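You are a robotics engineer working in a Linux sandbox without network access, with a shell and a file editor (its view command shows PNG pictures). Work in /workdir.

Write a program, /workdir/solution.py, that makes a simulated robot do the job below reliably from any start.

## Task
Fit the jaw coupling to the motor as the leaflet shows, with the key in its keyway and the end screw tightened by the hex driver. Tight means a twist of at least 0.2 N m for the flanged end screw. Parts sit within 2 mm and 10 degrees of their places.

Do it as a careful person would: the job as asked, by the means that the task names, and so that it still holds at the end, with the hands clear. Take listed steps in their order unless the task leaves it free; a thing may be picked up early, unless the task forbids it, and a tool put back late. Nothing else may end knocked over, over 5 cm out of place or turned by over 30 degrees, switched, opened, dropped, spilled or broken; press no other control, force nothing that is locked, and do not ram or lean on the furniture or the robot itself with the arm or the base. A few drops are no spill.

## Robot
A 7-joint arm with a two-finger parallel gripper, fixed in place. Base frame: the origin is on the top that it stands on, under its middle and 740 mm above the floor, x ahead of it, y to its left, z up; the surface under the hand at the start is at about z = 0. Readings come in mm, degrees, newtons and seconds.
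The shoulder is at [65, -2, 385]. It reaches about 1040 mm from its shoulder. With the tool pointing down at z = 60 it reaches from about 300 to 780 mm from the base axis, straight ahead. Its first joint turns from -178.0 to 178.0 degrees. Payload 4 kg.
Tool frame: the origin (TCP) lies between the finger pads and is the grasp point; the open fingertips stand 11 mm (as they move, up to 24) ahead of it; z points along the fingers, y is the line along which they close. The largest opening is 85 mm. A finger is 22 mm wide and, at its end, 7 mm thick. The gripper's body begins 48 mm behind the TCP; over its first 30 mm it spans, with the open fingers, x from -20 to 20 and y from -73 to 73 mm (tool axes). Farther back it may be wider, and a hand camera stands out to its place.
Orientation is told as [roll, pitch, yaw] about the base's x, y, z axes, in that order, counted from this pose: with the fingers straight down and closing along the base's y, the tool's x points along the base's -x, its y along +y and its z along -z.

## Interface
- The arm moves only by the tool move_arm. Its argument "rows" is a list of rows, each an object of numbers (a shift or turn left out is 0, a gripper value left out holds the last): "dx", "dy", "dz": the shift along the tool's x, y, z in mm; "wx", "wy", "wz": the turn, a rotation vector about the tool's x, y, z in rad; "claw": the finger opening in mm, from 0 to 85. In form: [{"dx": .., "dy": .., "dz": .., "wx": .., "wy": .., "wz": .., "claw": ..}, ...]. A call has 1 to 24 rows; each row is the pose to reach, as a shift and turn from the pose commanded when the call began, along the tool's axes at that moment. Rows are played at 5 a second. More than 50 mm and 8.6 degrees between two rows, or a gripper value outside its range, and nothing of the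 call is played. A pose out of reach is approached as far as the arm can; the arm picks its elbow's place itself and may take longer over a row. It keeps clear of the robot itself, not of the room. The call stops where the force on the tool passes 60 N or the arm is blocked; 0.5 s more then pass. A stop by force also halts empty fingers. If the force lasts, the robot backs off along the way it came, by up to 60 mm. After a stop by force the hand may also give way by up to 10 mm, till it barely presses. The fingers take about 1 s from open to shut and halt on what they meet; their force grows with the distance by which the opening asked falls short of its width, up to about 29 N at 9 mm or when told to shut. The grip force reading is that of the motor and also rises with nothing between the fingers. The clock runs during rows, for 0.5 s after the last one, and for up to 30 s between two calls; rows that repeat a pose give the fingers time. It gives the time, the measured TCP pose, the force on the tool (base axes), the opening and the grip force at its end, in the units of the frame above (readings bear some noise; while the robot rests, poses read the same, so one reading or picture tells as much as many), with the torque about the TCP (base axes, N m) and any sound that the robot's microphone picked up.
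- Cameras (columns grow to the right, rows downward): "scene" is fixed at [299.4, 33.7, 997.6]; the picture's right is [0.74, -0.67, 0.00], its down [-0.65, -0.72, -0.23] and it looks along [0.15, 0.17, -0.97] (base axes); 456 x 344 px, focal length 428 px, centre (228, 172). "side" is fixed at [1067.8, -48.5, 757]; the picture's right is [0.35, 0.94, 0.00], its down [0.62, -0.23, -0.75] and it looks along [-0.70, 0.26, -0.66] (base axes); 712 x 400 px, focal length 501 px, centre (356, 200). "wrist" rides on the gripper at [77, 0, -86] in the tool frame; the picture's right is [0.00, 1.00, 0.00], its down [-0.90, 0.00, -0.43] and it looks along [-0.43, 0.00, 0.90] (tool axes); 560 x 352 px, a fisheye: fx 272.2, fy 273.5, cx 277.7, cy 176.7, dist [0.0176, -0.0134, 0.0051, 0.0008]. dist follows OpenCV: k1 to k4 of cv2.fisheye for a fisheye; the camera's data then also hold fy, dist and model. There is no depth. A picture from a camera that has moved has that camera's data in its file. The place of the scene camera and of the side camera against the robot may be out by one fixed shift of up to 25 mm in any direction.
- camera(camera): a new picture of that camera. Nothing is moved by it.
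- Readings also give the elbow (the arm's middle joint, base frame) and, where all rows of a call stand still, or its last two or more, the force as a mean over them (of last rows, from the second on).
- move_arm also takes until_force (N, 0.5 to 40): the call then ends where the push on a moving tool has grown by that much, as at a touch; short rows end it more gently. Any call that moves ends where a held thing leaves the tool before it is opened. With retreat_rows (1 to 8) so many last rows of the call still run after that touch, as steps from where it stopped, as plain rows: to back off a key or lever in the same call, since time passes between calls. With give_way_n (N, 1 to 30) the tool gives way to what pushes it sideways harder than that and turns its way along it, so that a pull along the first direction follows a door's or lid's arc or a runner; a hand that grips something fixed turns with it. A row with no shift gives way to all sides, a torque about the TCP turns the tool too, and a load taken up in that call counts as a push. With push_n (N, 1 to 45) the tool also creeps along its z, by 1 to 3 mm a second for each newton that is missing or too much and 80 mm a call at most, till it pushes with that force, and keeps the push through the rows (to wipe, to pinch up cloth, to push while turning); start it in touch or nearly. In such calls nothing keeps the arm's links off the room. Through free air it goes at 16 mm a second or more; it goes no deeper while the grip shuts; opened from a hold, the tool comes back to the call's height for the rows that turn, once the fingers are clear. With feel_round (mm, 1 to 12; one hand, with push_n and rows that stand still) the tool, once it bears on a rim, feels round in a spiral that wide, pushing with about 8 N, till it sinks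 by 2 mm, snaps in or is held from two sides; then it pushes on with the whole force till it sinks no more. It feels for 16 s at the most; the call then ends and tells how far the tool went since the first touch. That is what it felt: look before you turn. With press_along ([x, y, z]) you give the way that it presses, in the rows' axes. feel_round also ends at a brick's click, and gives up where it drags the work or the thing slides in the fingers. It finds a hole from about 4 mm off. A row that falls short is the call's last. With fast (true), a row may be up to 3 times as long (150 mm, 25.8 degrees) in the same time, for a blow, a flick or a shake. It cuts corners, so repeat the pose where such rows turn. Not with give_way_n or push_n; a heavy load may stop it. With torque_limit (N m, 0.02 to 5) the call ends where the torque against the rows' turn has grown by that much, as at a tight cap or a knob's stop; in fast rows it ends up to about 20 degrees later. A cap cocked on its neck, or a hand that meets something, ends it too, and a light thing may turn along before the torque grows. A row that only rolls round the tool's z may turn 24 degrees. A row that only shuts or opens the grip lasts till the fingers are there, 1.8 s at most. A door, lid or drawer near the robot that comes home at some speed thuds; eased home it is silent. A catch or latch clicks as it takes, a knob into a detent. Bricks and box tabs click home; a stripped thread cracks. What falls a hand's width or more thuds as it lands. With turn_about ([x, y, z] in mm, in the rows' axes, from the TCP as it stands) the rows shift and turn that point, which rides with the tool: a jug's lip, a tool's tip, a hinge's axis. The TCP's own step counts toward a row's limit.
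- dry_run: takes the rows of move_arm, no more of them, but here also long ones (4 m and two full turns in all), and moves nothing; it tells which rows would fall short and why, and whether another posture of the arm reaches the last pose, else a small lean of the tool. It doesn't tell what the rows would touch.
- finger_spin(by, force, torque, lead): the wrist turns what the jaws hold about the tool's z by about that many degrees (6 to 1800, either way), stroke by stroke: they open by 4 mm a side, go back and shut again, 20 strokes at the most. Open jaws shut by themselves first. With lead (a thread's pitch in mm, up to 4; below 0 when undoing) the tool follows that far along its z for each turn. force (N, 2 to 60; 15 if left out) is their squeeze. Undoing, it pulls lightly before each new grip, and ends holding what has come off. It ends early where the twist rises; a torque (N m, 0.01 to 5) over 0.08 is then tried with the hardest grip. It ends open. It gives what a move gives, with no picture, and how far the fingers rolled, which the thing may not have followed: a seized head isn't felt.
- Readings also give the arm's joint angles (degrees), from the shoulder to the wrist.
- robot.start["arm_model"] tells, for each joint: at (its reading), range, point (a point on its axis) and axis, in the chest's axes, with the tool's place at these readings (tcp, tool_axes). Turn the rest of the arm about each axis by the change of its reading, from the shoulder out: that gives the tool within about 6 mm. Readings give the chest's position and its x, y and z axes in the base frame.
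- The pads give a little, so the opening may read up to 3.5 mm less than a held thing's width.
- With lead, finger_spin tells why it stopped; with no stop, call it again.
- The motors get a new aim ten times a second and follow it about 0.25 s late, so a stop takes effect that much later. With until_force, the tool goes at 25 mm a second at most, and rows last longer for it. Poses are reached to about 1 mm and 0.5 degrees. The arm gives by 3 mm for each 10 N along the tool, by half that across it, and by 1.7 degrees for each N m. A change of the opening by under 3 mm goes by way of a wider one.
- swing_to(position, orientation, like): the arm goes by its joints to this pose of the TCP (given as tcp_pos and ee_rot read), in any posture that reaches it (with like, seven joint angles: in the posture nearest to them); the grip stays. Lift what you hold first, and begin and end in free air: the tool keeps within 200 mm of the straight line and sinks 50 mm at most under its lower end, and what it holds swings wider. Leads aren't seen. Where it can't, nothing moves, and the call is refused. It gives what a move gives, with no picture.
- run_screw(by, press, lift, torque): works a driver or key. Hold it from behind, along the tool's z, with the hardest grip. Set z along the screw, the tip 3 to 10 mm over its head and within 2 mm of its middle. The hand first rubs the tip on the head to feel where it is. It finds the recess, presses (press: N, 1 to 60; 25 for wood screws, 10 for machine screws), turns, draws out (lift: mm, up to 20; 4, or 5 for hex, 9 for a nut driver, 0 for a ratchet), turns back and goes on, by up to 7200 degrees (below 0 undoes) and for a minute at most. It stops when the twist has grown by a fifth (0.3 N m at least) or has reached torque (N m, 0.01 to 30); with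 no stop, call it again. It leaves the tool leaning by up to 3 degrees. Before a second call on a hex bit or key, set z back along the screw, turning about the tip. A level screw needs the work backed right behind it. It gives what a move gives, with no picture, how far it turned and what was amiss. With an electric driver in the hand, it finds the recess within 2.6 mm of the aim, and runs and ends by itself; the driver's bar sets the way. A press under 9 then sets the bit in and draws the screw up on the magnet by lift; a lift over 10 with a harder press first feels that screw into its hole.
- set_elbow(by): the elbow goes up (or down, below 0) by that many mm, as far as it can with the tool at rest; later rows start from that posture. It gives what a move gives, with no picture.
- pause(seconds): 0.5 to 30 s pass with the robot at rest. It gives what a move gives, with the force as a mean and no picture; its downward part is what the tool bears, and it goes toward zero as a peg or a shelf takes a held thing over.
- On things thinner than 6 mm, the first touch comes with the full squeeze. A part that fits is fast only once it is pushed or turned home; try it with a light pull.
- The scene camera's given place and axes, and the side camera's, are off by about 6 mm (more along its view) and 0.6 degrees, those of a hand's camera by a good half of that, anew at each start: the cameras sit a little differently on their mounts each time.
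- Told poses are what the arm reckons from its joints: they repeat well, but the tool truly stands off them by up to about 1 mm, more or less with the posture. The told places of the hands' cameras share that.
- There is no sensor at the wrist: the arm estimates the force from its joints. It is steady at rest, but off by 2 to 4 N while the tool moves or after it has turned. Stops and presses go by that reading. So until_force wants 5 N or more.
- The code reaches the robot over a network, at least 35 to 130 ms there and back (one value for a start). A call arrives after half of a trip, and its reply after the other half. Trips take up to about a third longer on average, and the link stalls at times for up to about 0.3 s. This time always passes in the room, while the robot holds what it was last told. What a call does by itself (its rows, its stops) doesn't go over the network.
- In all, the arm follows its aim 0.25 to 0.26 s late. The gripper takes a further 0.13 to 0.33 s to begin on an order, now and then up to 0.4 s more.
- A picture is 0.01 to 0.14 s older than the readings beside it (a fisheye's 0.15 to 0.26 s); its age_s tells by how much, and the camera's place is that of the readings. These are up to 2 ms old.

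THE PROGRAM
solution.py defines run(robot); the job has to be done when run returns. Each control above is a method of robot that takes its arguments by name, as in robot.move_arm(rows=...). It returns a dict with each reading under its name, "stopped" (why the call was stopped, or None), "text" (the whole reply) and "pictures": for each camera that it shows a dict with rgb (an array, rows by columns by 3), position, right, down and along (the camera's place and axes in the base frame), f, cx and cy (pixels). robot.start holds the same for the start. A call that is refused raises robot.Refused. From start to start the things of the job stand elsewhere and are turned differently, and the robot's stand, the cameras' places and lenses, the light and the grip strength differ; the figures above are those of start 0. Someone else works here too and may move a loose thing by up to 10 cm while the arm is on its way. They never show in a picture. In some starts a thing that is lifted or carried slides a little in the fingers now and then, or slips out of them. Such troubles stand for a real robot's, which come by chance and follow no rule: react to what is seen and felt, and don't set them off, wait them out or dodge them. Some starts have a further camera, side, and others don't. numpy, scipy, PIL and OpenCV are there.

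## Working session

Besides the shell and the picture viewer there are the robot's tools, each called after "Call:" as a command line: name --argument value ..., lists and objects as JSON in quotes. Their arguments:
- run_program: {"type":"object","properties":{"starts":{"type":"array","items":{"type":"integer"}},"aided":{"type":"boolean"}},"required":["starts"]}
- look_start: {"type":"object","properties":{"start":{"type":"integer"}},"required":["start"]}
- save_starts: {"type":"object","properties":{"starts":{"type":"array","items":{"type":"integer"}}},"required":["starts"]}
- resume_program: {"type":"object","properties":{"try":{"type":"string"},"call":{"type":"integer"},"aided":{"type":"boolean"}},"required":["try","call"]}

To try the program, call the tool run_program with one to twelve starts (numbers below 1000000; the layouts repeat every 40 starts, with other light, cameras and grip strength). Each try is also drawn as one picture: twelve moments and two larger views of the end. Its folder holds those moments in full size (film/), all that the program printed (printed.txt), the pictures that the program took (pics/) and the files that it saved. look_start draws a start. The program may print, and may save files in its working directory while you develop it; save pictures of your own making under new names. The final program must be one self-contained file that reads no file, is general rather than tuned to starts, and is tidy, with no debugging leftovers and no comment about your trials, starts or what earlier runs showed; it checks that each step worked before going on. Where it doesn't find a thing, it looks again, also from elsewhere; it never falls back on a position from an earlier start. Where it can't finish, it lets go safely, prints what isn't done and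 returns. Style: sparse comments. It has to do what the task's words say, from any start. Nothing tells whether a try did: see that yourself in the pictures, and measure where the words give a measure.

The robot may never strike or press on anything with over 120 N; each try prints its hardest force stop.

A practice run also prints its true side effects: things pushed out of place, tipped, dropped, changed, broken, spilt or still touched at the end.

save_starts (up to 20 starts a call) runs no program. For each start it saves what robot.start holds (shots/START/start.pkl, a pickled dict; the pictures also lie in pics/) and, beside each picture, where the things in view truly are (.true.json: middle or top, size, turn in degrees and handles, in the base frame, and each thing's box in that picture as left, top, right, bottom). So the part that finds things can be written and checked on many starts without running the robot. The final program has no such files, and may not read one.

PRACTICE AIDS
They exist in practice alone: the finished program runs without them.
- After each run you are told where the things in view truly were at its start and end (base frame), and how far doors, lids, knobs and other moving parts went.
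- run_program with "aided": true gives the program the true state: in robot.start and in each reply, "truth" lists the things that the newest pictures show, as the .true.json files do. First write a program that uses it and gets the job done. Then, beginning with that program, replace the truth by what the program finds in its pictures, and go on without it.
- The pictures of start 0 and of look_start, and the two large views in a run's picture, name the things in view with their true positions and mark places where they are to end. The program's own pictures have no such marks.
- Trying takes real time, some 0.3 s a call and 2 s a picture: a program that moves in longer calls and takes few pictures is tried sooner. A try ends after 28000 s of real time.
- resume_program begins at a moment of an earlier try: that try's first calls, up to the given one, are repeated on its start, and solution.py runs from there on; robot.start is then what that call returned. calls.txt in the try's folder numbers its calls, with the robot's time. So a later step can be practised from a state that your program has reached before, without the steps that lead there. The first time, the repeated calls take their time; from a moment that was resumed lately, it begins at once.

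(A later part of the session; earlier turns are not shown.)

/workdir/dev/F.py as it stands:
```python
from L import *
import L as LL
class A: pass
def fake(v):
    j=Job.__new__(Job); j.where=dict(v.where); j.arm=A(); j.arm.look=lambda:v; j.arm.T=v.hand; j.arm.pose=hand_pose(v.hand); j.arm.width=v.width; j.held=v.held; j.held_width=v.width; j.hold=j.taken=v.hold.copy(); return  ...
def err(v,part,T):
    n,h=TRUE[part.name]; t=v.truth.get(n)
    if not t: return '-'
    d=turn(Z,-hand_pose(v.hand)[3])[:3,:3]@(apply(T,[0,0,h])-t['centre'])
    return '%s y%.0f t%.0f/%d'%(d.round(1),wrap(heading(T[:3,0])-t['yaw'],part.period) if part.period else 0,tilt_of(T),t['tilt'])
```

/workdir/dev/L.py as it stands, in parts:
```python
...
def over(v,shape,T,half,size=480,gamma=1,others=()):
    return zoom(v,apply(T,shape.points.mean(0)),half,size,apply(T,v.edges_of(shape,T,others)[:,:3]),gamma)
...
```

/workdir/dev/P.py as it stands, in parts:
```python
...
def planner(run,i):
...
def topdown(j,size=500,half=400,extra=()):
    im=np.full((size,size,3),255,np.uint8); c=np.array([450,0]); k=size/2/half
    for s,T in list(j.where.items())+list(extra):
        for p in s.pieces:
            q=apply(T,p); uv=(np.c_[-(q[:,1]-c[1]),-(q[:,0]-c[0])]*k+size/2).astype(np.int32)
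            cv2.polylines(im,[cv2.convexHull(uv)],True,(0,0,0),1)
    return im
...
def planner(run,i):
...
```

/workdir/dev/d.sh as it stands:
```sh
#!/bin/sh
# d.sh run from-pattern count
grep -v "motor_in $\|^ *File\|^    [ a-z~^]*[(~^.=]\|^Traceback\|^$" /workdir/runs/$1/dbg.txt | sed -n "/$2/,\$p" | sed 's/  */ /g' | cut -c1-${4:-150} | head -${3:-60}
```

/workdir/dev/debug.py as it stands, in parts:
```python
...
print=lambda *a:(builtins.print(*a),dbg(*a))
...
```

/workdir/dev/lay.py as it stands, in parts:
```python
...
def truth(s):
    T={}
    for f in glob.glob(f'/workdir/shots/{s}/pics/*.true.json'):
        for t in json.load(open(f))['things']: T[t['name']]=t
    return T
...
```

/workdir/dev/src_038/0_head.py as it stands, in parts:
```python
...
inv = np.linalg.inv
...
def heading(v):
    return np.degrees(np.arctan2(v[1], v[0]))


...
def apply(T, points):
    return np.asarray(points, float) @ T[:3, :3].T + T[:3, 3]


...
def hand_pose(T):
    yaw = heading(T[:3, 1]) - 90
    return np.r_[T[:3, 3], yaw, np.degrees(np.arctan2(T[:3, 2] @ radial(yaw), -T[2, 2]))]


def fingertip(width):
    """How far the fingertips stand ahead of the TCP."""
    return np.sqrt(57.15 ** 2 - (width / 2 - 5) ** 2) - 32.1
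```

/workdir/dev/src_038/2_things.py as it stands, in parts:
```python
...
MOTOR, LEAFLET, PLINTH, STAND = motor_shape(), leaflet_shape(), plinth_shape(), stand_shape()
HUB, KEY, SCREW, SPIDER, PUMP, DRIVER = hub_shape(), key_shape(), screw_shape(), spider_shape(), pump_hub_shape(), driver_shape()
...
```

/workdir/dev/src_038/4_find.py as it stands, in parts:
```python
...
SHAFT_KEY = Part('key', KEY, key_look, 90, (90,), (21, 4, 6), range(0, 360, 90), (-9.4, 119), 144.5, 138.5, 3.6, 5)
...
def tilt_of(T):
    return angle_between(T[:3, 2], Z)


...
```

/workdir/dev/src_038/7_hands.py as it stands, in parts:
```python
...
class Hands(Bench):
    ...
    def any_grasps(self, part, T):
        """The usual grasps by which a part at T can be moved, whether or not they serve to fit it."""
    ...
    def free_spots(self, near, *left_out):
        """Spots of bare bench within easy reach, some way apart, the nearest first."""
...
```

```bash
cd /workdir/dev && ./d.sh 039_start15 "mount motor" 60 140 | grep -v motor_in | head -50
```

```text
 76 103 mount motor hub
 76 103 set_aside motor hub 
 80 110 <follow #18 True err[ 0.7 0. -0.6] yaw-2 tilt 0/0
 83 114 <follow #19 True err[ 0.8 0.2 -0.5] yaw-0 tilt 0/0
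 86 120 <feel False left [0.35 0.58 0.35] foot F [-0.3 1. -0.3]
 93 126 <grip True polar [760. 0. 24. -2. -14.] w 53.5/70
 94 129 <feel False left [0.1 0.2 1.7] foot 11.7 F [ 2.2 -1.5 1.9]
 95 130 put_down [704.5 -0.2 0. ] y75
 98 134 <inspect_hold #21 hold [-6.19 0.11 35.96] pitch 15.7 err[ 2.4 0.6 -1.4] yaw0 tilt 1/0 a0.71
 99 136 <feel False left [ 0.05 -0.61 0.51] foot 6.5 F [ 1.2 -0.2 -1.7]
 100 139 <feel False left [ 0.65 -0.01 1.91] foot -0.6 F [-2. 0.7 0.5]
 108 148 <follow #22 True err[-0.1 0.7 -0.5] yaw-0 tilt 0/0
 111 151 <follow #23 True err[ 0.2 0.7 -0.5] yaw0 tilt 0/0
 113 157 <feel False left [ 0.25 0.65 -0.17] foot F [-1.4 0.4 1. ]
 120 164 <grip True polar [646. -0. 24. -31. -0.] w 53.2/70
 125 167 <inspect_hold #25 hold [-1.1 0.19 23.5 ] pitch -0.0 err[ 1.2 0.2 -0.1] yaw1 tilt 0/1 a0.75
 125 167 insert motor hub
 128 173 <inspect_hold #26 hold [-1.01 0.03 23.52] pitch -0.1 err[ 0.8 -0.2 0.3] yaw0 tilt 0/1 a0.71
 134 178 <inspect_hold #27 hold [-1.42 0.34 23.11] pitch 0.7 err[ 0.9 -0. 0.1] yaw0 tilt 1/1 a0.69
 139 187 <feel True left [ 0.47 -0.19 3.44] foot 120.0 F [ 0.8 -2. 0.2]
 159 213 <round_motor #31 [1, 1, 1, 1]
 159 213 <offset_of (0.53,0.74,0.63) [([500.0, 40.0, 139.0], -180.0, 0)]
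 159 213 <is_home True
 159 213 mount key
 163 220 <follow #32 True err[1.1 0.8 0. ] yaw-14 tilt 0/0
 166 223 <follow #33 True err[-4.6 1. -0. ] yaw-26 tilt 0/0
 169 228 <feel False left [-0.81 -0. -0.11] foot F [-1.9 2.2 -0.7]
 176 234 <grip True polar [499. 20. 42. -26. -0.] w 5.9/22
 179 236 <inspect_hold #35 hold [ 0.49 0. 42.24] pitch 0.1 err[-3.8 0.6 -0.1] yaw-1 tilt 0/2 a0.31
 179 236 insert key
 182 239 <inspect_hold #36 hold [ 0.63 -0. 42.25] pitch -0.0 err[-4.3 0.6 0.4] yaw-0 tilt 1/2 a0.70
 185 241 <inspect_hold #37 hold [ 0.55 0. 42.26] pitch 0.1 err[-4.6 -0. -0.5] yaw0 tilt 0/2 a0.30
 190 247 <feel True left [0.72 0.05 4.85] foot 143.4 F [ 2.3 -0.3 0. ]
 197 252 <inspect_hold #38 hold [ 0.44 -0. 42.22] pitch 0.1 err[-3.6 0.3 -0.3] yaw-0 tilt 1/3 a0.29
 202 257 <feel True left [-0.7 0.96 5.09] foot 143.6 F [0.9 1.2 0. ]
 207 261 <inspect_hold #39 hold [ 0.4 0. 42.21] pitch 0.1 err[-4.2 0.1 -0.7] yaw0 tilt 0/4 a0.32
 212 266 <feel True left [1.13 0.31 4.99] foot 143.4 F [-0.1 -0.3 -1.6]
 219 271 <inspect_hold #40 hold [ 0.36 0. 42.2 ] pitch 0.1 err[-4.7 -0.1 -0.1] yaw0 tilt 0/6 a0.47
 224 276 <feel True left [0.62 0.67 5.61] foot 144.1 F [ 1.9 -1. 0.4]
 231 281 <inspect_hold #41 hold [ 0.4 -0. 42.21] pitch 0.1 err[-5. 0.2 -0. ] yaw-0 tilt 0/6 a0.30
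 236 287 <feel True left [0.42 0.07 5.61] foot 144.1 F [ 1.4 -1.2 0.9]
 243 292 <inspect_hold #42 hold [ 0.37 -0. 42.2 ] pitch 0.1 err[-5.4 0.4 0.2] yaw-0 tilt 0/7 a0.28
 248 297 <feel True left [0.34 0.19 5.41] foot 144.0 F [-0.5 0.8 1.5]
 255 302 <inspect_hold #43 hold [ 0.38 0. 42.2 ] pitch 0.1 err[-4.8 0.6 0.2] yaw0 tilt 0/7 a0.29
 260 308 <feel True left [0.63 0.11 5.06] foot 143.7 F [ 1.3 -1.7 -1.3]
 267 313 <inspect_hold #44 hold [ 0.78 0. 42.32] pitch 0.0 err[-6.1 0.5 -0. ] yaw0 tilt 0/11 a0.29
 272 318 <feel True left [ 0.42 -0.16 5.2 ] foot 143.7 F [-0.7 1.1 2.6]
 279 323 <inspect_hold #45 hold [ 0.61 0. 42.27] pitch 0.1 err[-6.3 0.5 -0.8] yaw0 tilt 0/12 a0.24
```

```bash
cd /workdir/dev && awk '$1>=151 && $1<=175' ../runs/039_start8/dbg.txt | sed 's/  */ /g' | cut -c1-150 | head -16; awk '$1>=263 && $1<=314' ../runs/039_start33/dbg.txt | sed 's/  */ /g' | cut -c1-150; grep -c unwind ../runs/039*/dbg.txt | cut -d/ -f3- | tr '\n' ' '; grep -h -B6 -m1 "way is blocked" ../runs/039_start30/dbg.txt | sed 's/  */ /g' | cut -c1-150
```

```text
 151 205 <grip True polar [562. -19. 26. -81. 0.] w 23.5/31
 152 206 <feel False left [-0.7 0.3 0.6] foot 14.2 F [-1.3 -0.3 -3.3]
 153 207 lay_down
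 154 208 put_down [ 594.1 -277.5 3. ] y-29
 160 216 TROUBLE in put_down the way is blocked
 160 216 Trouble: the way is blocked.
 160 216 mount key
 164 219 <inspect_hold #31 hold [-4.04 10.74 21.97] pitch -89.6 err[-0.8 -1.3 1.1] yaw-32 tilt 90/90 a0.29
 164 219 insert key
 164 219 lay_down
 168 223 put_down [ 594.1 -277.5 3. ] y-29
 174 229 TROUBLE in put_down the way is blocked
 174 229 Trouble: the way is blocked.
 174 229 mount key
 263 345 set_aside key 
 267 349 <follow #52 True err[1.7 0.2 0. ] yaw1 tilt 90/90
 270 352 <follow #53 True err[1.9 0.3 0. ] yaw0 tilt 90/90
 272 356 <feel False left [ 0.57 -0.01 -0.07] foot F [ 0.8 -1.1 0.5]
 280 363 <grip False polar [432. -8. 86. 39. -45.] w 22.1/22
 280 363 search key
 292 379 <examine #57 True err[-0.3 -0.6 0.1] yaw-0 tilt 90/90
 292 379 set_aside key 
 296 384 <follow #58 True err[-0.2 -0.3 0.1] yaw1 tilt 90/90
 299 386 <follow #59 True err[-0. -0.4 0.1] yaw1 tilt 90/90
 304 393 <feel False left [-0.16 0.54 0.3 ] foot F [-0.4 0.6 0.5]
 313 401 <grip False polar [434. -8. 87. 39. -45.] w 22.1/22
 313 401 search key
039_start13/dbg.txt:1 039_start15/dbg.txt:1 039_start16/dbg.txt:1 039_start21/dbg.txt:3 039_start25/dbg.txt:1 039_start30/dbg.txt:9 039_start33/dbg.txt:1 039_start38/dbg.txt:1 039_start39/dbg.txt:1 039_start5/dbg.txt:1 039_start6/dbg.txt:1 039_start8/dbg.txt:1  266 342 <grip True polar [577. -16. 26. 25. -45.] w 23.1/40
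 267 344 <feel False left [-0.3 -0.1 0.1] foot 30.6 F [-0.2 -0.3 0.4]
 268 345 put_down [ 647.4 -143.9 2.5] y-132
 269 350 unwind -13.51
 271 355 unwind -13.51
 273 361 unwind -13.51
 274 363 TROUBLE in put_down the way is blocked
```

```bash
cd /workdir/dev && python3 - <<'E'
from P import *
r='039_start33'; ims=[]
for k in (36+1,43,54,60):
    v=V(r,k); T=v.where[KEY]; t=v.truth.get('shaft key'); print(k,v.e['call'],v.e['ctx'][-1],hand_pose(v.hand).round(1),apply(inv(v.hand)@T,[[0,0,0],[0,0,12],[0,0,24]]).round(1).tolist(),t and apply(inv(v.hand),t['centre']).round(1),fingertip(6).round(1))
    ims.append(over(v,KEY,T,50,330))
r='039_start15'; im2=[]
for k in (32,33,34,35):
    v=V(r,k); T=v.hand@v.hold if v.held else V(r,k+1).where.get(KEY,V(r,k).where[KEY]); im2.append(over(v,KEY,T,40,330))
cv2.imwrite('/tmp/a.png',np.vstack([np.hstack(ims),np.hstack(im2)]))
E
sed -n '272,281p' ../runs/039_start33/calls.txt | tr '\n' ';'
```

```text
37 178 grip:key [ 533.3   32.1   26.2 -172.6  -44.8] [[-8.8, -0.1, 23.9], [-0.3, -0.1, 32.3], [8.2, -0.1, 40.8]] [ 0.6  0.2 33.3] 25.0
43 212 grip:key [ 576.9  -69.4   27.  -266.1  -44.9] [[7.1, -0.2, 40.9], [-1.4, -0.2, 32.4], [-9.9, -0.3, 23.9]] [-2.3 -0.6 31.6] 25.0
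54 274 grip:key [ 488.3  -62.5   26.8 -149.5  -45.2] [[-10.2, -0.3, 23.5], [-1.8, -0.3, 32.0], [6.7, -0.3, 40.5]] [-0.5 -0.6 33.3] 25.0
60 306 grip:key [ 489.7  -60.4   26.6 -149.1  -44.8] [[-9.5, 0.6, 23.7], [-1.0, 0.6, 32.1], [7.5, 0.6, 40.6]] [-1.1  1.  32.2] 25.0
272 355.8 s move_arm;273 356.9 s pause;274 357.0 s camera;275 358.0 s move_arm;276 358.7 s move_arm;277 359.5 s move_arm;278 360.9 s move_arm;279 362.2 s move_arm;280 363.3 s move_arm;281 363.4 s dry_run;
```

View /tmp/a.png

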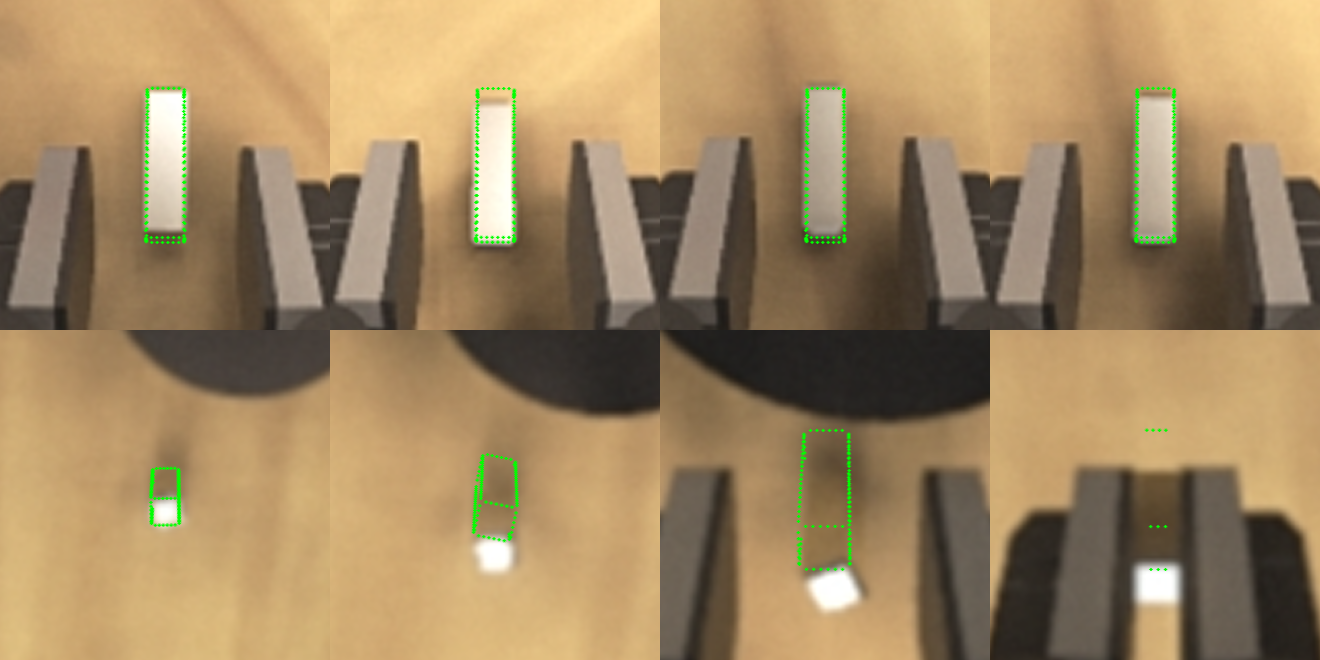

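```bash
cd /workdir/dev && cat > t21.py <<'E'
from P import *
r='039_start8'; k=[k for k,e in enumerate(log(r)) if e['call']>132][0]
j,v=planner(r,k); T=j.where[KEY]; print(T[:3,3].round(),tilt_of(T).round(),heading(T[:3,2]).round())
gs=j.any_grasps(SHAFT_KEY,T); print(len(gs),len(j.free_spots(T[:3,3],KEY)))
print([(s is LEAFLET,s is STAND,P[:2,3].round(),heading(P[:3,0]).round()) for s,P in j.where.items() if s in (LEAFLET,STAND)])
cv2.imwrite('/tmp/a.png',np.hstack([cv2.resize(topdown(j,500,300),(352,352)),v.rgb[...,::-1]]))
E
python3 t21.py
```

```text
[ 578. -184.    3.] 90.0 12.0
0 16
[(True, False, array([628., 181.]), np.float64(-44.0)), (False, True, array([ 696., -173.]), np.float64(-15.0))]
```

View /tmp/a.png

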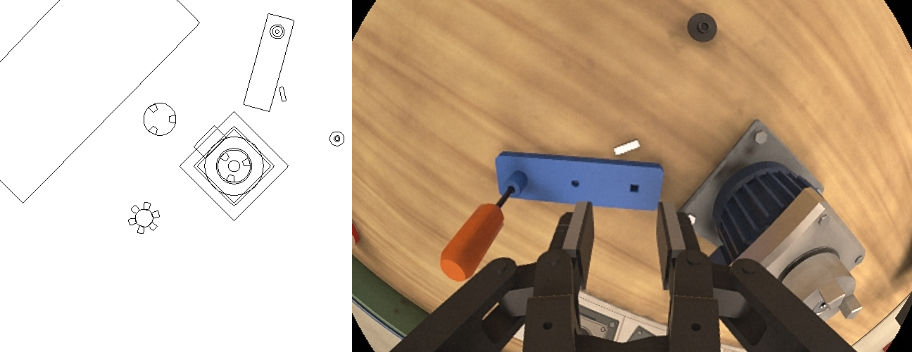

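```bash
cd /workdir/dev; wc -l src/*.py; cat src/0_head.py src/5_arm.py
```

```text
   88 src/0_head.py
  129 src/1_shape.py
  116 src/2_things.py
  194 src/3_view.py
  300 src/4_find.py
  155 src/5_arm.py
  189 src/6_bench.py
  325 src/7_hands.py
  101 src/8_job.py
  287 src/9_screw.py
 1884 total
"""Fits a jaw coupling to a motor: hub, key, end screw, spider, pump hub. Units: mm, degrees, N."""
from dataclasses import dataclass
from functools import lru_cache, partial
from itertools import islice, product
from typing import Callable

import cv2
import numpy as np
from scipy.ndimage import median_filter, uniform_filter
from scipy.optimize import least_squares
from scipy.spatial import ConvexHull
from scipy.spatial.distance import cdist
from scipy.spatial.transform import Rotation

X, Y, Z = np.eye(3)
inv = np.linalg.inv
norm = np.linalg.norm


class Trouble(Exception):
    """A step did not work."""


class Slip(Trouble):
    """What the hand held has left it."""


# ---------------------------------------------------------------- geometry

def wrap(angle, period=360):
    return (angle + period / 2) % period - period / 2


def heading(v):
    return np.degrees(np.arctan2(v[1], v[0]))


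def radial(angle):
    a = np.radians(angle)
    return np.stack([np.cos(a), np.sin(a), 0 * a], -1)


def shift(x=0.0, y=0.0, z=0.0):
    T = np.eye(4)
    T[:3, 3] = x, y, z
    return T


def turn(axis, angle):
    T = np.eye(4)
    T[:3, :3] = cv2.Rodrigues(np.asarray(axis, float) * np.radians(angle))[0]
    return T


def upright(x, y, z=0.0, yaw=0.0):
    return shift(x, y, z) @ turn(Z, yaw)


def nudge(x):
    return shift(*x[:3]) @ turn(x[3:6], 1)


def apply(T, points):
    return np.asarray(points, float) @ T[:3, :3].T + T[:3, 3]


def angle_between(a, b):
    return np.degrees(np.arccos(np.clip(a @ b / (norm(a) * norm(b)), -1, 1)))


def turned(A, B):
    return np.degrees(Rotation.from_matrix(A[:3, :3].T @ B[:3, :3]).magnitude())


def hand_frame(pose):
    """pose is x, y, z, yaw, tilt. The fingers close level; a positive tilt lowers the camera's side."""
    return upright(*pose[:4]) @ turn(Y, 180 - pose[4])


def hand_pose(T):
    yaw = heading(T[:3, 1]) - 90
    return np.r_[T[:3, 3], yaw, np.degrees(np.arctan2(T[:3, 2] @ radial(yaw), -T[2, 2]))]


def fingertip(width):
    """How far the fingertips stand ahead of the TCP."""
    return np.sqrt(57.15 ** 2 - (width / 2 - 5) ** 2) - 32.1


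# ---------------------------------------------------------------- the arm

SHOULDER = np.array([60.0, 0.0, 385.0])
UPPER_ARM, FOREARM, HAND_LENGTH = 420.8, 314.3, 309.5
CAMERA = np.array([77.0, 0.0, -86.0])


def posture(pose):
    """Elbow, wrist and the joint angles 1, 2, 4, 5, 6, 7 with the elbow up; None out of reach."""
    T = hand_frame(pose)
    wrist = T[:3, 3] - HAND_LENGTH * T[:3, 2]
    span = wrist - SHOULDER
    reach = norm(span)
    if not 255 < reach < 722:
        return None
    j1 = heading(span)
    out, across = radial(j1), radial(j1 + 90)
    rise = np.degrees(np.arccos((UPPER_ARM ** 2 + reach ** 2 - FOREARM ** 2) / (2 * UPPER_ARM * reach)))
    j2 = angle_between(span, Z) - rise
    elbow = SHOULDER + UPPER_ARM * (out * np.sin(np.radians(j2)) + Z * np.cos(np.radians(j2)))
    fore = (wrist - elbow) / FOREARM
    hinge = np.cross(fore, T[:3, 2]) + 1e-3 * across
    side = np.sign(hinge @ across) or 1
    hinge *= side / norm(hinge)
    j5 = np.degrees(np.arctan2(np.cross(across, hinge) @ fore, across @ hinge))
    j7 = np.degrees(np.arctan2(np.cross(hinge, T[:3, 1]) @ T[:3, 2], -hinge @ T[:3, 1]))
    joints = j1, j2, angle_between(elbow - SHOULDER, fore), j5, side * angle_between(fore, T[:3, 2]), j7
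    return elbow, wrist, np.array(joints)


def reachable(pose):
    found = posture(pose)
    return found is not None and 268 < norm(found[1] - SHOULDER) < 706 and (abs(found[2]) < [105, 110, 145, 140, 112, 158]).all()


def in_reach(pose):
    """The pose, moved level toward or away from the shoulder as far as the arm's length and the bend of its wrist ask."""
    span = pose[:3] - HAND_LENGTH * hand_frame(pose)[:3, 2] - SHOULDER
    for longest in range(712, 560, -6):
        level = np.sqrt(max(np.clip(norm(span), 266, longest) ** 2 - span[2] ** 2, 1))
        moved = pose + np.r_[span[:2] * (level / norm(span[:2]) - 1), 0, 0, 0]
        if (found := posture(moved)) is None or found[2][4] < 115:
            break
    return moved


def raised(pose, by):
    return pose + [0, 0, by, 0, 0]


def to_polar(pose):
    """Radius and bearing from the shoulder, height, yaw against the bearing, tilt."""
    bearing = heading(pose[:2] - SHOULDER[:2])
    return np.array([norm(pose[:2] - SHOULDER[:2]), bearing, pose[2], wrap(pose[3] - bearing - 180), pose[4]])


def from_polar(p):
    return np.r_[(SHOULDER + p[0] * radial(p[1]))[:2], p[2], p[1] + p[3] + 180, p[4]]


def arc(a, b):
    """Poses from a to b round the shoulder. The wrist never passes its end stop, and turns far only with the hand nearly upright."""
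    stops, poses = [to_polar(a), to_polar(b)], []
    if abs(stops[1][3] - stops[0][3]) > 30:
        stops[1:1] = [np.r_[p[:4], np.clip(p[4], -15, 15)] for p in stops]
    for p, q in zip(stops, stops[1:]):
        d = q - p
        length = norm([d[0], np.radians(d[1]) * max(p[0], q[0]), d[2]])
        n = int(np.ceil(max(length / 44, np.hypot(d[1] + d[3], d[4]) / 7.8)))
        poses += [from_polar(p + d * i / n) for i in range(1, n + 1)]
    return poses or [b]


def line(a, b, step=44, angle=7.8):
    d = np.asarray(b, float) - a
    d[3] = wrap(d[3])
    n = int(max(norm(d[:3]) / step, norm(d[3:]) / angle)) + 1
    return [a + d * i / n for i in range(1, n + 1)]


def as_rows(start, poses):
    rows, last = [], np.zeros(3)
    for pose in poses:
        T = inv(start) @ hand_frame(pose)
        short = Rotation.from_matrix(T[:3, :3]).as_rotvec()
        last = min(short, short * (1 - 2 * np.pi / max(norm(short), 1)), key=lambda w: norm(w - last))
        rows.append(dict(zip(('dx', 'dy', 'dz', 'wx', 'wy', 'wz'), np.r_[T[:3, 3], last].tolist())))
    return rows


class Arm:
    def __init__(self, robot):
        self.robot = robot
        self.mount = np.zeros(6)
        self.note(robot.start)

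    def note(self, reply):
        self.T = shift(*reply['tcp_pos'])
        self.T[:3, :3] = Rotation.from_euler('xyz', reply['ee_rot'], degrees=True).as_matrix() @ np.diag([-1, 1, -1])
        self.pose = hand_pose(self.T)
        self.width, self.joints = reply['width'], np.array(reply['joint angles'])
        self.force, self.twist = np.array(reply['ft_force']), float(self.T[:3, 2] @ reply['ft_torque'])
        self.stopped = reply.get('stopped')

    def play(self, poses, claw=None, **options):
        """Runs through the poses; False if the arm was stopped or fell short."""
        poses = [p for a, b in zip([self.pose, *poses], poses) for p in line(a, b, 48, 8.3)]
        for i in range(0, len(poses), 24):
            rows, end = as_rows(self.T, poses[i:i + 24]), hand_frame(poses[i:i + 24][-1])
            if claw is not None:
                rows = [dict(row, claw=float(claw)) for row in rows]
            self.note(self.robot.move_arm(rows=rows, **options))
            if self.stopped or norm(self.T[:3, 3] - end[:3, 3]) > 15 or turned(self.T, end) > 4:
                return False
        return True

    def can_follow(self, poses):
        reply = self.robot.dry_run(rows=as_rows(self.T, poses[::-(len(poses) // 24 + 1)][::-1]))
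        return 'row' not in str(reply.get('would fall short'))

    def swing(self, pose):
        j1, j2, j4, j5, j6, j7 = posture(pose)[2].tolist()
        angles = Rotation.from_matrix(hand_frame(pose)[:3, :3] @ np.diag([-1, 1, -1])).as_euler('xyz', degrees=True)
        try:
            self.note(self.robot.swing_to(position=pose[:3].tolist(), orientation=angles.tolist(), like=[j1, j2, 0, j4, j5, j6, j7]))
        except self.robot.Refused:
            return False
        return True

    def unwind(self, bearing):
        """Goes up into free air and takes the usual posture there, at about that bearing."""
        self.play([in_reach(np.r_[self.pose[:2], 420, self.pose[3:]])])
        any(self.swing(from_polar([480, b, 400, 0, -13])) for b in (np.clip(bearing, -45, 45), 0, -30))

    def wrist_flipped(self):
        usual = posture(self.pose)
        return usual is not None and usual[2][4] > 20 and self.joints[5] < 0

    def claw(self, width):
        self.note(self.robot.move_arm(rows=[{'claw': float(width)}]))

    def rest(self):
        self.note(self.robot.pause(seconds=0.5))

    def look(self):
        self.rest()
        return View(self.robot.camera(camera='wrist')['pictures']['wrist'], self.T, self.width, self.mount)


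def vantage(point, distance, yaw, tilt):
    """The hand pose that shows the point at that distance in the clear part of the picture."""
    aim = CAMERA + distance * np.array([-np.sin(np.radians(13)), 0, np.cos(np.radians(13))])
    return np.r_[point - hand_frame([0, 0, 0, yaw, tilt])[:3, :3] @ aim, yaw, tilt]
```

```bash
cd /workdir/dev; cat src/7_hands.py
```

```text
# ---------------------------------------------------------------- picking up and putting down

def pose_for(T, hold):
    """The hand pose that brings a part, held so, to T."""
    pose = hand_pose(T @ inv(hold))
    pose[:3] += T[:3, 3] - (hand_frame(pose) @ hold)[:3, 3]
    return pose


def awkward(pose):
    return 0.012 * abs(to_polar(pose)[3]) + 0.05 * abs(pose[4])


def pinch_of(hold, ahead=12):
    """The point of a held part's axis that lies that far ahead of the TCP, between the pads, in the part's own frame."""
    return Z * apply(inv(hold), ahead * Z)[2]


def bite(points, tip):
    """How far points, given in the tool frame, lie inside the outline of pads that end at tip."""
    return np.minimum(11 - abs(points[:, 0]), tip - points[:, 2])


def pinches(shape, T):
    """All the ways in which the pads would meet the shape at T face to face: hand pose, width and firmness."""
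    size = np.ptp(shape.points, axis=0).max()
    depths = [depth for depth in (3.4, 4.4, 5.5, 7.5, 11, 15, 19, 25) if depth < 0.65 * size]
    for yaw, tilt in product(range(0, 360, 10), (0, -15, 15, -30, 30, -45, 45)):
        axes = hand_frame([*apply(T, shape.middle), yaw, tilt])
        local = apply(inv(axes) @ T, shape.points)
        for aside, depth in product(size * np.linspace(-0.7, 0.7, 9), depths):
            inside = local[abs(local[:, 0] - aside) < 11] - aside * X
            if not len(inside):
                continue
            tip = inside[:, 2].min() + depth
            inside = inside[inside[:, 2] < tip]
            y, deep = inside[:, 1], bite(inside, tip)
            left, right = (side & (deep > 1.8) for side in (y > y.max() - 0.2, y < y.min() + 0.2))
            if left.any() and right.any() and 4 < np.ptp(y) < 70:
                slant = cdist(inside[left, ::2], inside[right, ::2]).min() / np.ptp(y)
                if slant < 0.35:
                    pose = np.r_[apply(axes, [aside, (y.max() + y.min()) / 2, tip - fingertip(np.ptp(y))]), yaw, tilt]
                    lever = norm(inside[left | right, ::2].mean(0) + [aside, 0])
                    yield pose, np.ptp(y), min(deep[left].max(), deep[right].max(), 5) - 10 * slant - lever / 7


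def squared(part, hold):
    """The hold as it becomes when the flat pads have closed on the part."""
    across, pinch = hold[1, :3], apply(hold, pinch_of(hold, 18))
    flat = part is SHAFT_KEY or abs(across[2]) > 0.85
    face = hold[:3, :3] @ (across * (abs(across) == abs(across).max() if flat else [1, 1, 0]))
    if face[1] < 0.85:
        return hold
    return shift(*pinch * [1, 0, 1]) @ turn(np.cross(face / norm(face), Y), np.degrees(1)) @ shift(*-pinch) @ hold


def tipped(part, T):
    return tilt_of(right_way_up(part, T))


def rests(part, hold, width):
    """The poses in which a part, held so, can be left on the bench by leaning the hand."""
    stable = part.fallen + (0,) * (part is not HEX_DRIVER)
    plumb = -np.degrees(np.arctan2(hold[0, 2], -hold[2, 2]))
    for tilt in {round(wrap(plumb + side * goal)) for goal in (0, *part.fallen, 180) for side in (1, -1)}:
        rest = grounded(part.shape, hand_frame([0, 0, 0, 0, tilt]) @ hold)
        if abs(tilt) < 59 and min(abs(tipped(part, rest) - goal) for goal in stable) < 4 and over_bench(pose_for(rest, hold), width + 12):
            yield rest


@dataclass
class Grasp:
    hold: np.ndarray  # the part's pose in the tool frame
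    width: float
    opening: float
    merit: float


class Hands(Bench):
    taken = None   # the hold as last known for sure
    caution = 0.0  # more room for the hand after it has met something
    missed = ()    # the hand's poses in the grasps that have just failed

    def grasp_at(self, part, T, pose, width, merit, rooms=((16, 7), (7, 1.5))):
        """The grasp with the hand at that pose, opened by as much as there is room for; None if there is none."""
        if reachable(pose) and reachable(raised(pose, 60)):
            merit -= awkward(pose) + 6 * sum(turned(hand_frame(pose), old) < 15 for old in self.missed)
            for room, least in rooms:
                gap = self.gap(pose, width + room, part.shape)
                if gap > least + self.caution and self.gap(pose, width, part.shape) > 0.2:
                    return Grasp(inv(hand_frame(pose)) @ T, width, width + room, merit + min(gap, 12) / 2 + room / 3)
        return None

    def grasps(self, part, T, grip, tilts):
        """The usual grasps of the part at T that the arm reaches and that touch nothing else."""
        height, depth, width = grip
        floor = 0.9 + (T[2, 3] + 16 if grip == END_SCREW.grip else apply(T, part.shape.points)[:, 2].min())
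        yaws = heading(T[:3, 2]) + np.array([0, 180]) if 20 < tilt_of(T) < 160 else heading(T[:3, 0]) + 90 + np.array(part.faces)
        for yaw, tilt in product(yaws, tilts):
            pose = np.r_[apply(T, height * Z) - (fingertip(width) - depth) * hand_frame([0, 0, 0, yaw, tilt])[:3, 2], yaw, tilt]
            pose[2] += max(0, floor - apply(hand_frame(pose), hand_shape(width).points)[:, 2].min())
            points = apply(inv(hand_frame(pose)) @ T, part.shape.points)
            overlap = bite(points, fingertip(width))[abs(points[:, 1]) > width / 2 - 1.5].max(initial=0)
            if overlap > 2.2 and (grasp := self.grasp_at(part, T, pose, width, min(overlap, 5))):
                yield grasp

    def any_grasps(self, part, T):
        """The usual grasps by which a part at T can be moved, whether or not they serve to fit it."""
        fallen = tilt_of(T) > 20
        tilts = (0, -15, 15, -30, 30, -45, 45, -55, 55) if fallen else (0, -8, 8, -14, 14, -22, 22, -32, 32)
        grips = [part.grip]
        if part is SHAFT_KEY:
            grips = [(along, *part.grip[1:]) for along in ((12, 5, 19) if fallen else (18, 21))]
        elif part is END_SCREW:
            grips = [FLANGE_GRIP] if fallen else [FLANGE_GRIP, part.grip]
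        return [grasp for grip in grips for grasp in self.grasps(part, T, grip, tilts)]

    def odd_grasp(self, part, T):
        """The best grasp of any kind, for a part that offers none of the usual ones; None if there is none."""
        grasps = (self.grasp_at(part, T, *pinch, ((7, 1.5), (4, 0.3))) for pinch in pinches(part.shape, T))
        for grasp in sorted(filter(None, grasps), key=lambda grasp: -grasp.merit)[:60]:
            pose, hand = pose_for(T, grasp.hold), hand_shape(round(grasp.opening))
            way_down = (clearance(hand, hand_frame(raised(pose, up)), self.others()) for up in (0, 3, 7, 12, 20))
            if min(way_down) > 0.3 and self.can_reach(pose, grasp.opening):
                return grasp
        return None

    def can_reach(self, pose, width):
        path = self.route(in_reach(raised(pose, 60)), width)
        return path is not None and self.arm.can_follow(path + [pose])

    def follow(self, part, views):
        """Corrects the part's pose from the views; False if the newest shows that it has been moved."""
        old, others = self.where[part.shape], self.others(part.shape)
        if part is self.astray or tilt_of(old) > 20:
            T = self.where[part.shape] = refine(part, views, scan(part.shape, views, old, 2, 1, others=others)[1], others)
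            return agreement(part.shape, views[-1:], T[None], others)[0] > 0.25
        spot = apply(old, part.shape.middle)
        for some, half in ((views[-1:], 130), (views, 50))[:len(views)]:
            seen = locate(part, some, spot, half, others, tilt_of(old))
            if seen is None or norm(apply(seen, part.shape.middle) - spot) > 8:
                return False
        self.where[part.shape] = like(part, seen, old)
        return angle_between(self.where[part.shape][:3, 2], old[:3, 2]) < 25

    def grip(self, part, grasp):
        """Closes on the part, watching it on the way down. False if it is no longer to be had that way."""
        def goal(height):
            return raised(pose_for(self.where[part.shape], grasp.hold), height)

        views, others = [], self.others(part.shape)
        for height in (120, 60):
            self.travel(goal(height), grasp.opening)
            views.append(self.arm.look())
            if not self.follow(part, views):
                self.lose(part, self.where[part.shape])
                return False
            if not reachable(goal(0)) or self.gap(goal(0), grasp.opening, part.shape) < 0:
                return False
        self.move(goal(55), 0.7)
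        touched = self.feel(goal(0), 12, step=5)
        views.append(self.arm.look())
        T = self.where[part.shape] = refine(part, views, self.where[part.shape], others)
        before, now = (agreement(part.shape, [v], T[None], others)[0] for v in views[1:])
        if not touched and now > 0.5 * before:
            self.move(goal(0), 0.3)
            if self.close_on(part, grasp.width):
                return True
            self.arm.claw(grasp.opening)
        self.caution += 3 * touched * (part is not self.astray)
        self.missed += (self.arm.T,)
        self.lose(part, T)
        self.rise(60)
        return False

    def close_on(self, part, width):
        self.arm.claw(0)
        if abs(self.arm.width - width) > 2.5:
            return False
        self.held, self.held_width, self.caution, self.astray, self.missed = part, self.arm.width, 0.0, None, ()
        self.hold = self.taken = squared(part, inv(self.arm.T) @ self.where.pop(part.shape))
        return True

    def inspect_hold(self):
        """Looks how the part sits in the fingers now, and whether it has slid or turned; gives the picture."""
        view = self.arm.look()
        self.check_hold()
        part, others, taken = self.held, self.others(), view.hand @ self.taken
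        large = part in (MOTOR_HUB, PUMP_HUB, COUPLING_SPIDER)
        axes = upright(*apply(taken, pinch_of(self.taken)), self.arm.pose[3])

        def moved(x):
            return axes @ nudge(np.r_[x[:5], 0]) @ inv(axes) @ taken @ turn(Z, x[5])

        def value(x):
            return agreement(part.shape, [view], moved(x)[None], others)[0]

        def fitted(start, spread):
            return start + fit(part.shape, [view], lambda x, v: moved(start + x), spread, others=others)

        x = fitted(np.zeros(6), [0.6, 0.3, 0.4, 0.01, 0.7, 2 if large else 0.01])
        if large:
            grid = np.array([(a, 0, 0, 0, b, 0) for a, b in product((0, -0.8, 0.8, -1.6, 1.6), (0, -2, 2, -4, 4, -7, 7, -10, 10))], float)
            poses, drops = np.array([moved(g) for g in grid]), np.arange(0, 24, 0.5)
            values = np.array([agreement(part.shape, [view], shift(z=-d) @ poses, others) for d in drops])
            drop, best = np.unravel_index((values - 0.004 * norm(grid * [3, 0, 0, 0, 1, 0], axis=1)).argmax(), values.shape)
            spins = np.arange(-60, 60, 2) if part is PUMP_HUB else np.arange(-20, 21, 2)
            for start in (x, grid[best] - [0, 0, drops[drop], 0, 0, 0]):
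                other = fitted(max((np.r_[start[:5], spin] for spin in spins), key=value), [0.7, 0.4, 0.8, 0.01, 1.5, 2])
                if value(other) > value(x) + 0.06:
                    x, self.taken = other, inv(view.hand) @ moved(other)
        self.hold = inv(view.hand) @ moved(x)
        return view

    def let_go(self, ease):
        part, self.held = self.held, None
        self.where[part.shape] = self.arm.T @ self.hold
        self.arm.claw(min(self.arm.width + ease, 85))
        self.arm.rest()

    def free_spots(self, near, *left_out):
        """Spots of bare bench within easy reach, some way apart, the nearest first."""
        spots = []
        for xy in sorted((xy for xy in self.bare if 320 < norm(xy - SHOULDER[:2]) < 650), key=lambda xy: norm(xy - near[:2])):
            if all(norm(xy - spot) > 55 for spot in spots) and clearance(ELBOW_ROOM, upright(*xy), self.others(*left_out)) > 5:
                spots.append(xy)
                if len(spots) == 16:
                    break
        return spots

    def placings(self, part, rest, hold, width, spots):
        """Where on those spots the hand can put down a part that it holds so and that is to rest so; the best first."""
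        goals = [(i, upright(*xy, 0, yaw) @ rest) for i, xy in enumerate(spots) for yaw in range(0, 360, 30)]
        for _, goal in sorted(goals, key=lambda g: 0.15 * g[0] + awkward(pose_for(g[1], hold))):
            pose = pose_for(goal, hold)
            room = min(self.gap(pose, width + 12, part.shape), clearance(part.shape, goal, self.others(part.shape)))
            if reachable(pose) and reachable(raised(pose, 30)) and room > 10:
                yield goal

    def set_aside(self, part, usable):
        """Moves a part that is out of reach, hemmed in or fallen to where usable(T) holds, or a step toward that."""
        T = self.where[part.shape]
        spots, judged = self.free_spots(T[:3, 3], part.shape), {}

        def helps(goal):
            goal = right_way_up(part, goal)
            key = tuple((goal[:3, 2:] * [4, 0.1]).round().flat)
            if key not in judged:
                next_tilts = (tipped(part, rest) for g in self.any_grasps(part, goal) for rest in rests(part, g.hold, g.width))
                judged[key] = usable(goal) or any(tilt < tilt_of(goal) - 20 for tilt in next_tilts)
            return judged[key]

        def rating(grasp, rest):
            return grasp.merit - 0.1 * abs(pinch_of(grasp.hold)[2] - part.shape.middle[2]) + 20 * (tipped(part, rest) < 8) - tipped(part, rest) / 9

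        ways = [(g, rest) for g in self.any_grasps(part, T) for rest in rests(part, squared(part, g.hold), g.width)]
        for grasp, rest in sorted(ways, key=lambda way: -rating(*way))[:30]:
            goal = next(filter(helps, islice(self.placings(part, rest, squared(part, grasp.hold), grasp.width, spots), 70)), None)
            if goal is not None and self.can_reach(pose_for(T, grasp.hold), grasp.opening):
                if self.grip(part, grasp) and self.comes_free():
                    self.put_down(goal)
                return
        grasp = self.odd_grasp(part, T)
        if grasp is None:
            self.lose(part, T)
            raise Trouble(f'the {part.name} lies where the hand cannot take it')
        if self.grip(part, grasp) and self.comes_free():
            self.lay_down()

    def comes_free(self):
        """Lifts what the hand has taken, gently at first; lets it go again if it holds fast."""
        part, T = self.held, self.arm.T @ self.hold
        stuck = self.feel(raised(self.arm.pose, 10), 20, step=2.5)
        if stuck:
            self.let_go(6)
            self.lose(part, T)
        self.rise(25)
        return not stuck

    def put_down(self, T):
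        part = self.held
        self.travel(raised(pose_for(T, self.hold), 35))
        self.inspect_hold()
        self.feel(raised(pose_for(T, self.hold), 6), 6, step=3)
        for _ in range(3):
            self.feel(raised(pose_for(T, self.hold), -2.5), 6, step=0.7)
            if (self.arm.T @ self.hold)[2, 3] < T[2, 3] + 1.5:
                break
        self.let_go(12)
        self.where[part.shape] = right_way_up(part, T)
        self.rise(60)
        if abs(self.arm.pose[4]) > 30:
            self.travel(np.r_[raised(self.arm.pose, 90)[:4], 0])

    def lay_down(self):
        """Puts what the hand holds on a free spot of the bench."""
        if not self.held:
            return
        self.rise(30)
        part, T = self.held, self.arm.T @ self.hold
        spots = self.free_spots(T[:3, 3])
        anyhow = grounded(part.shape, hand_frame([0, 0, 0, 0, -50 if part is HEX_DRIVER else self.arm.pose[4]]) @ self.hold)
        for rest in (*sorted(rests(part, self.hold, self.held_width), key=lambda rest: tipped(part, rest)), anyhow):
            for goal in self.placings(part, rest, self.hold, self.held_width, spots):
                return self.put_down(goal)
        raise Trouble(f'there is no place to put the {part.name} down')

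    def fetch(self, part, merit, tilts=(0,)):
        """Ends with the part in the hand, by the grasp that merit(hold) rates best; it gives None for a useless one."""
        def useful(T):
            return ((g.merit + m, g) for g in self.grasps(part, T, part.grip, tilts) if (m := merit(g.hold)) is not None)

        for _ in range(9):
            if part.shape not in self.where:
                self.search(part)
            T = self.where[part.shape]
            best = [] if part is self.astray else [g for _, g in sorted(useful(T), key=lambda rated: -rated[0])[:12]]
            grasp = next((g for g in best if self.can_reach(pose_for(T, g.hold), g.opening)), None)
            if grasp is None:
                self.set_aside(part, lambda goal: any(useful(goal)))
            elif self.grip(part, grasp):
                return
        raise Trouble(f'the {part.name} could not be picked up')
```

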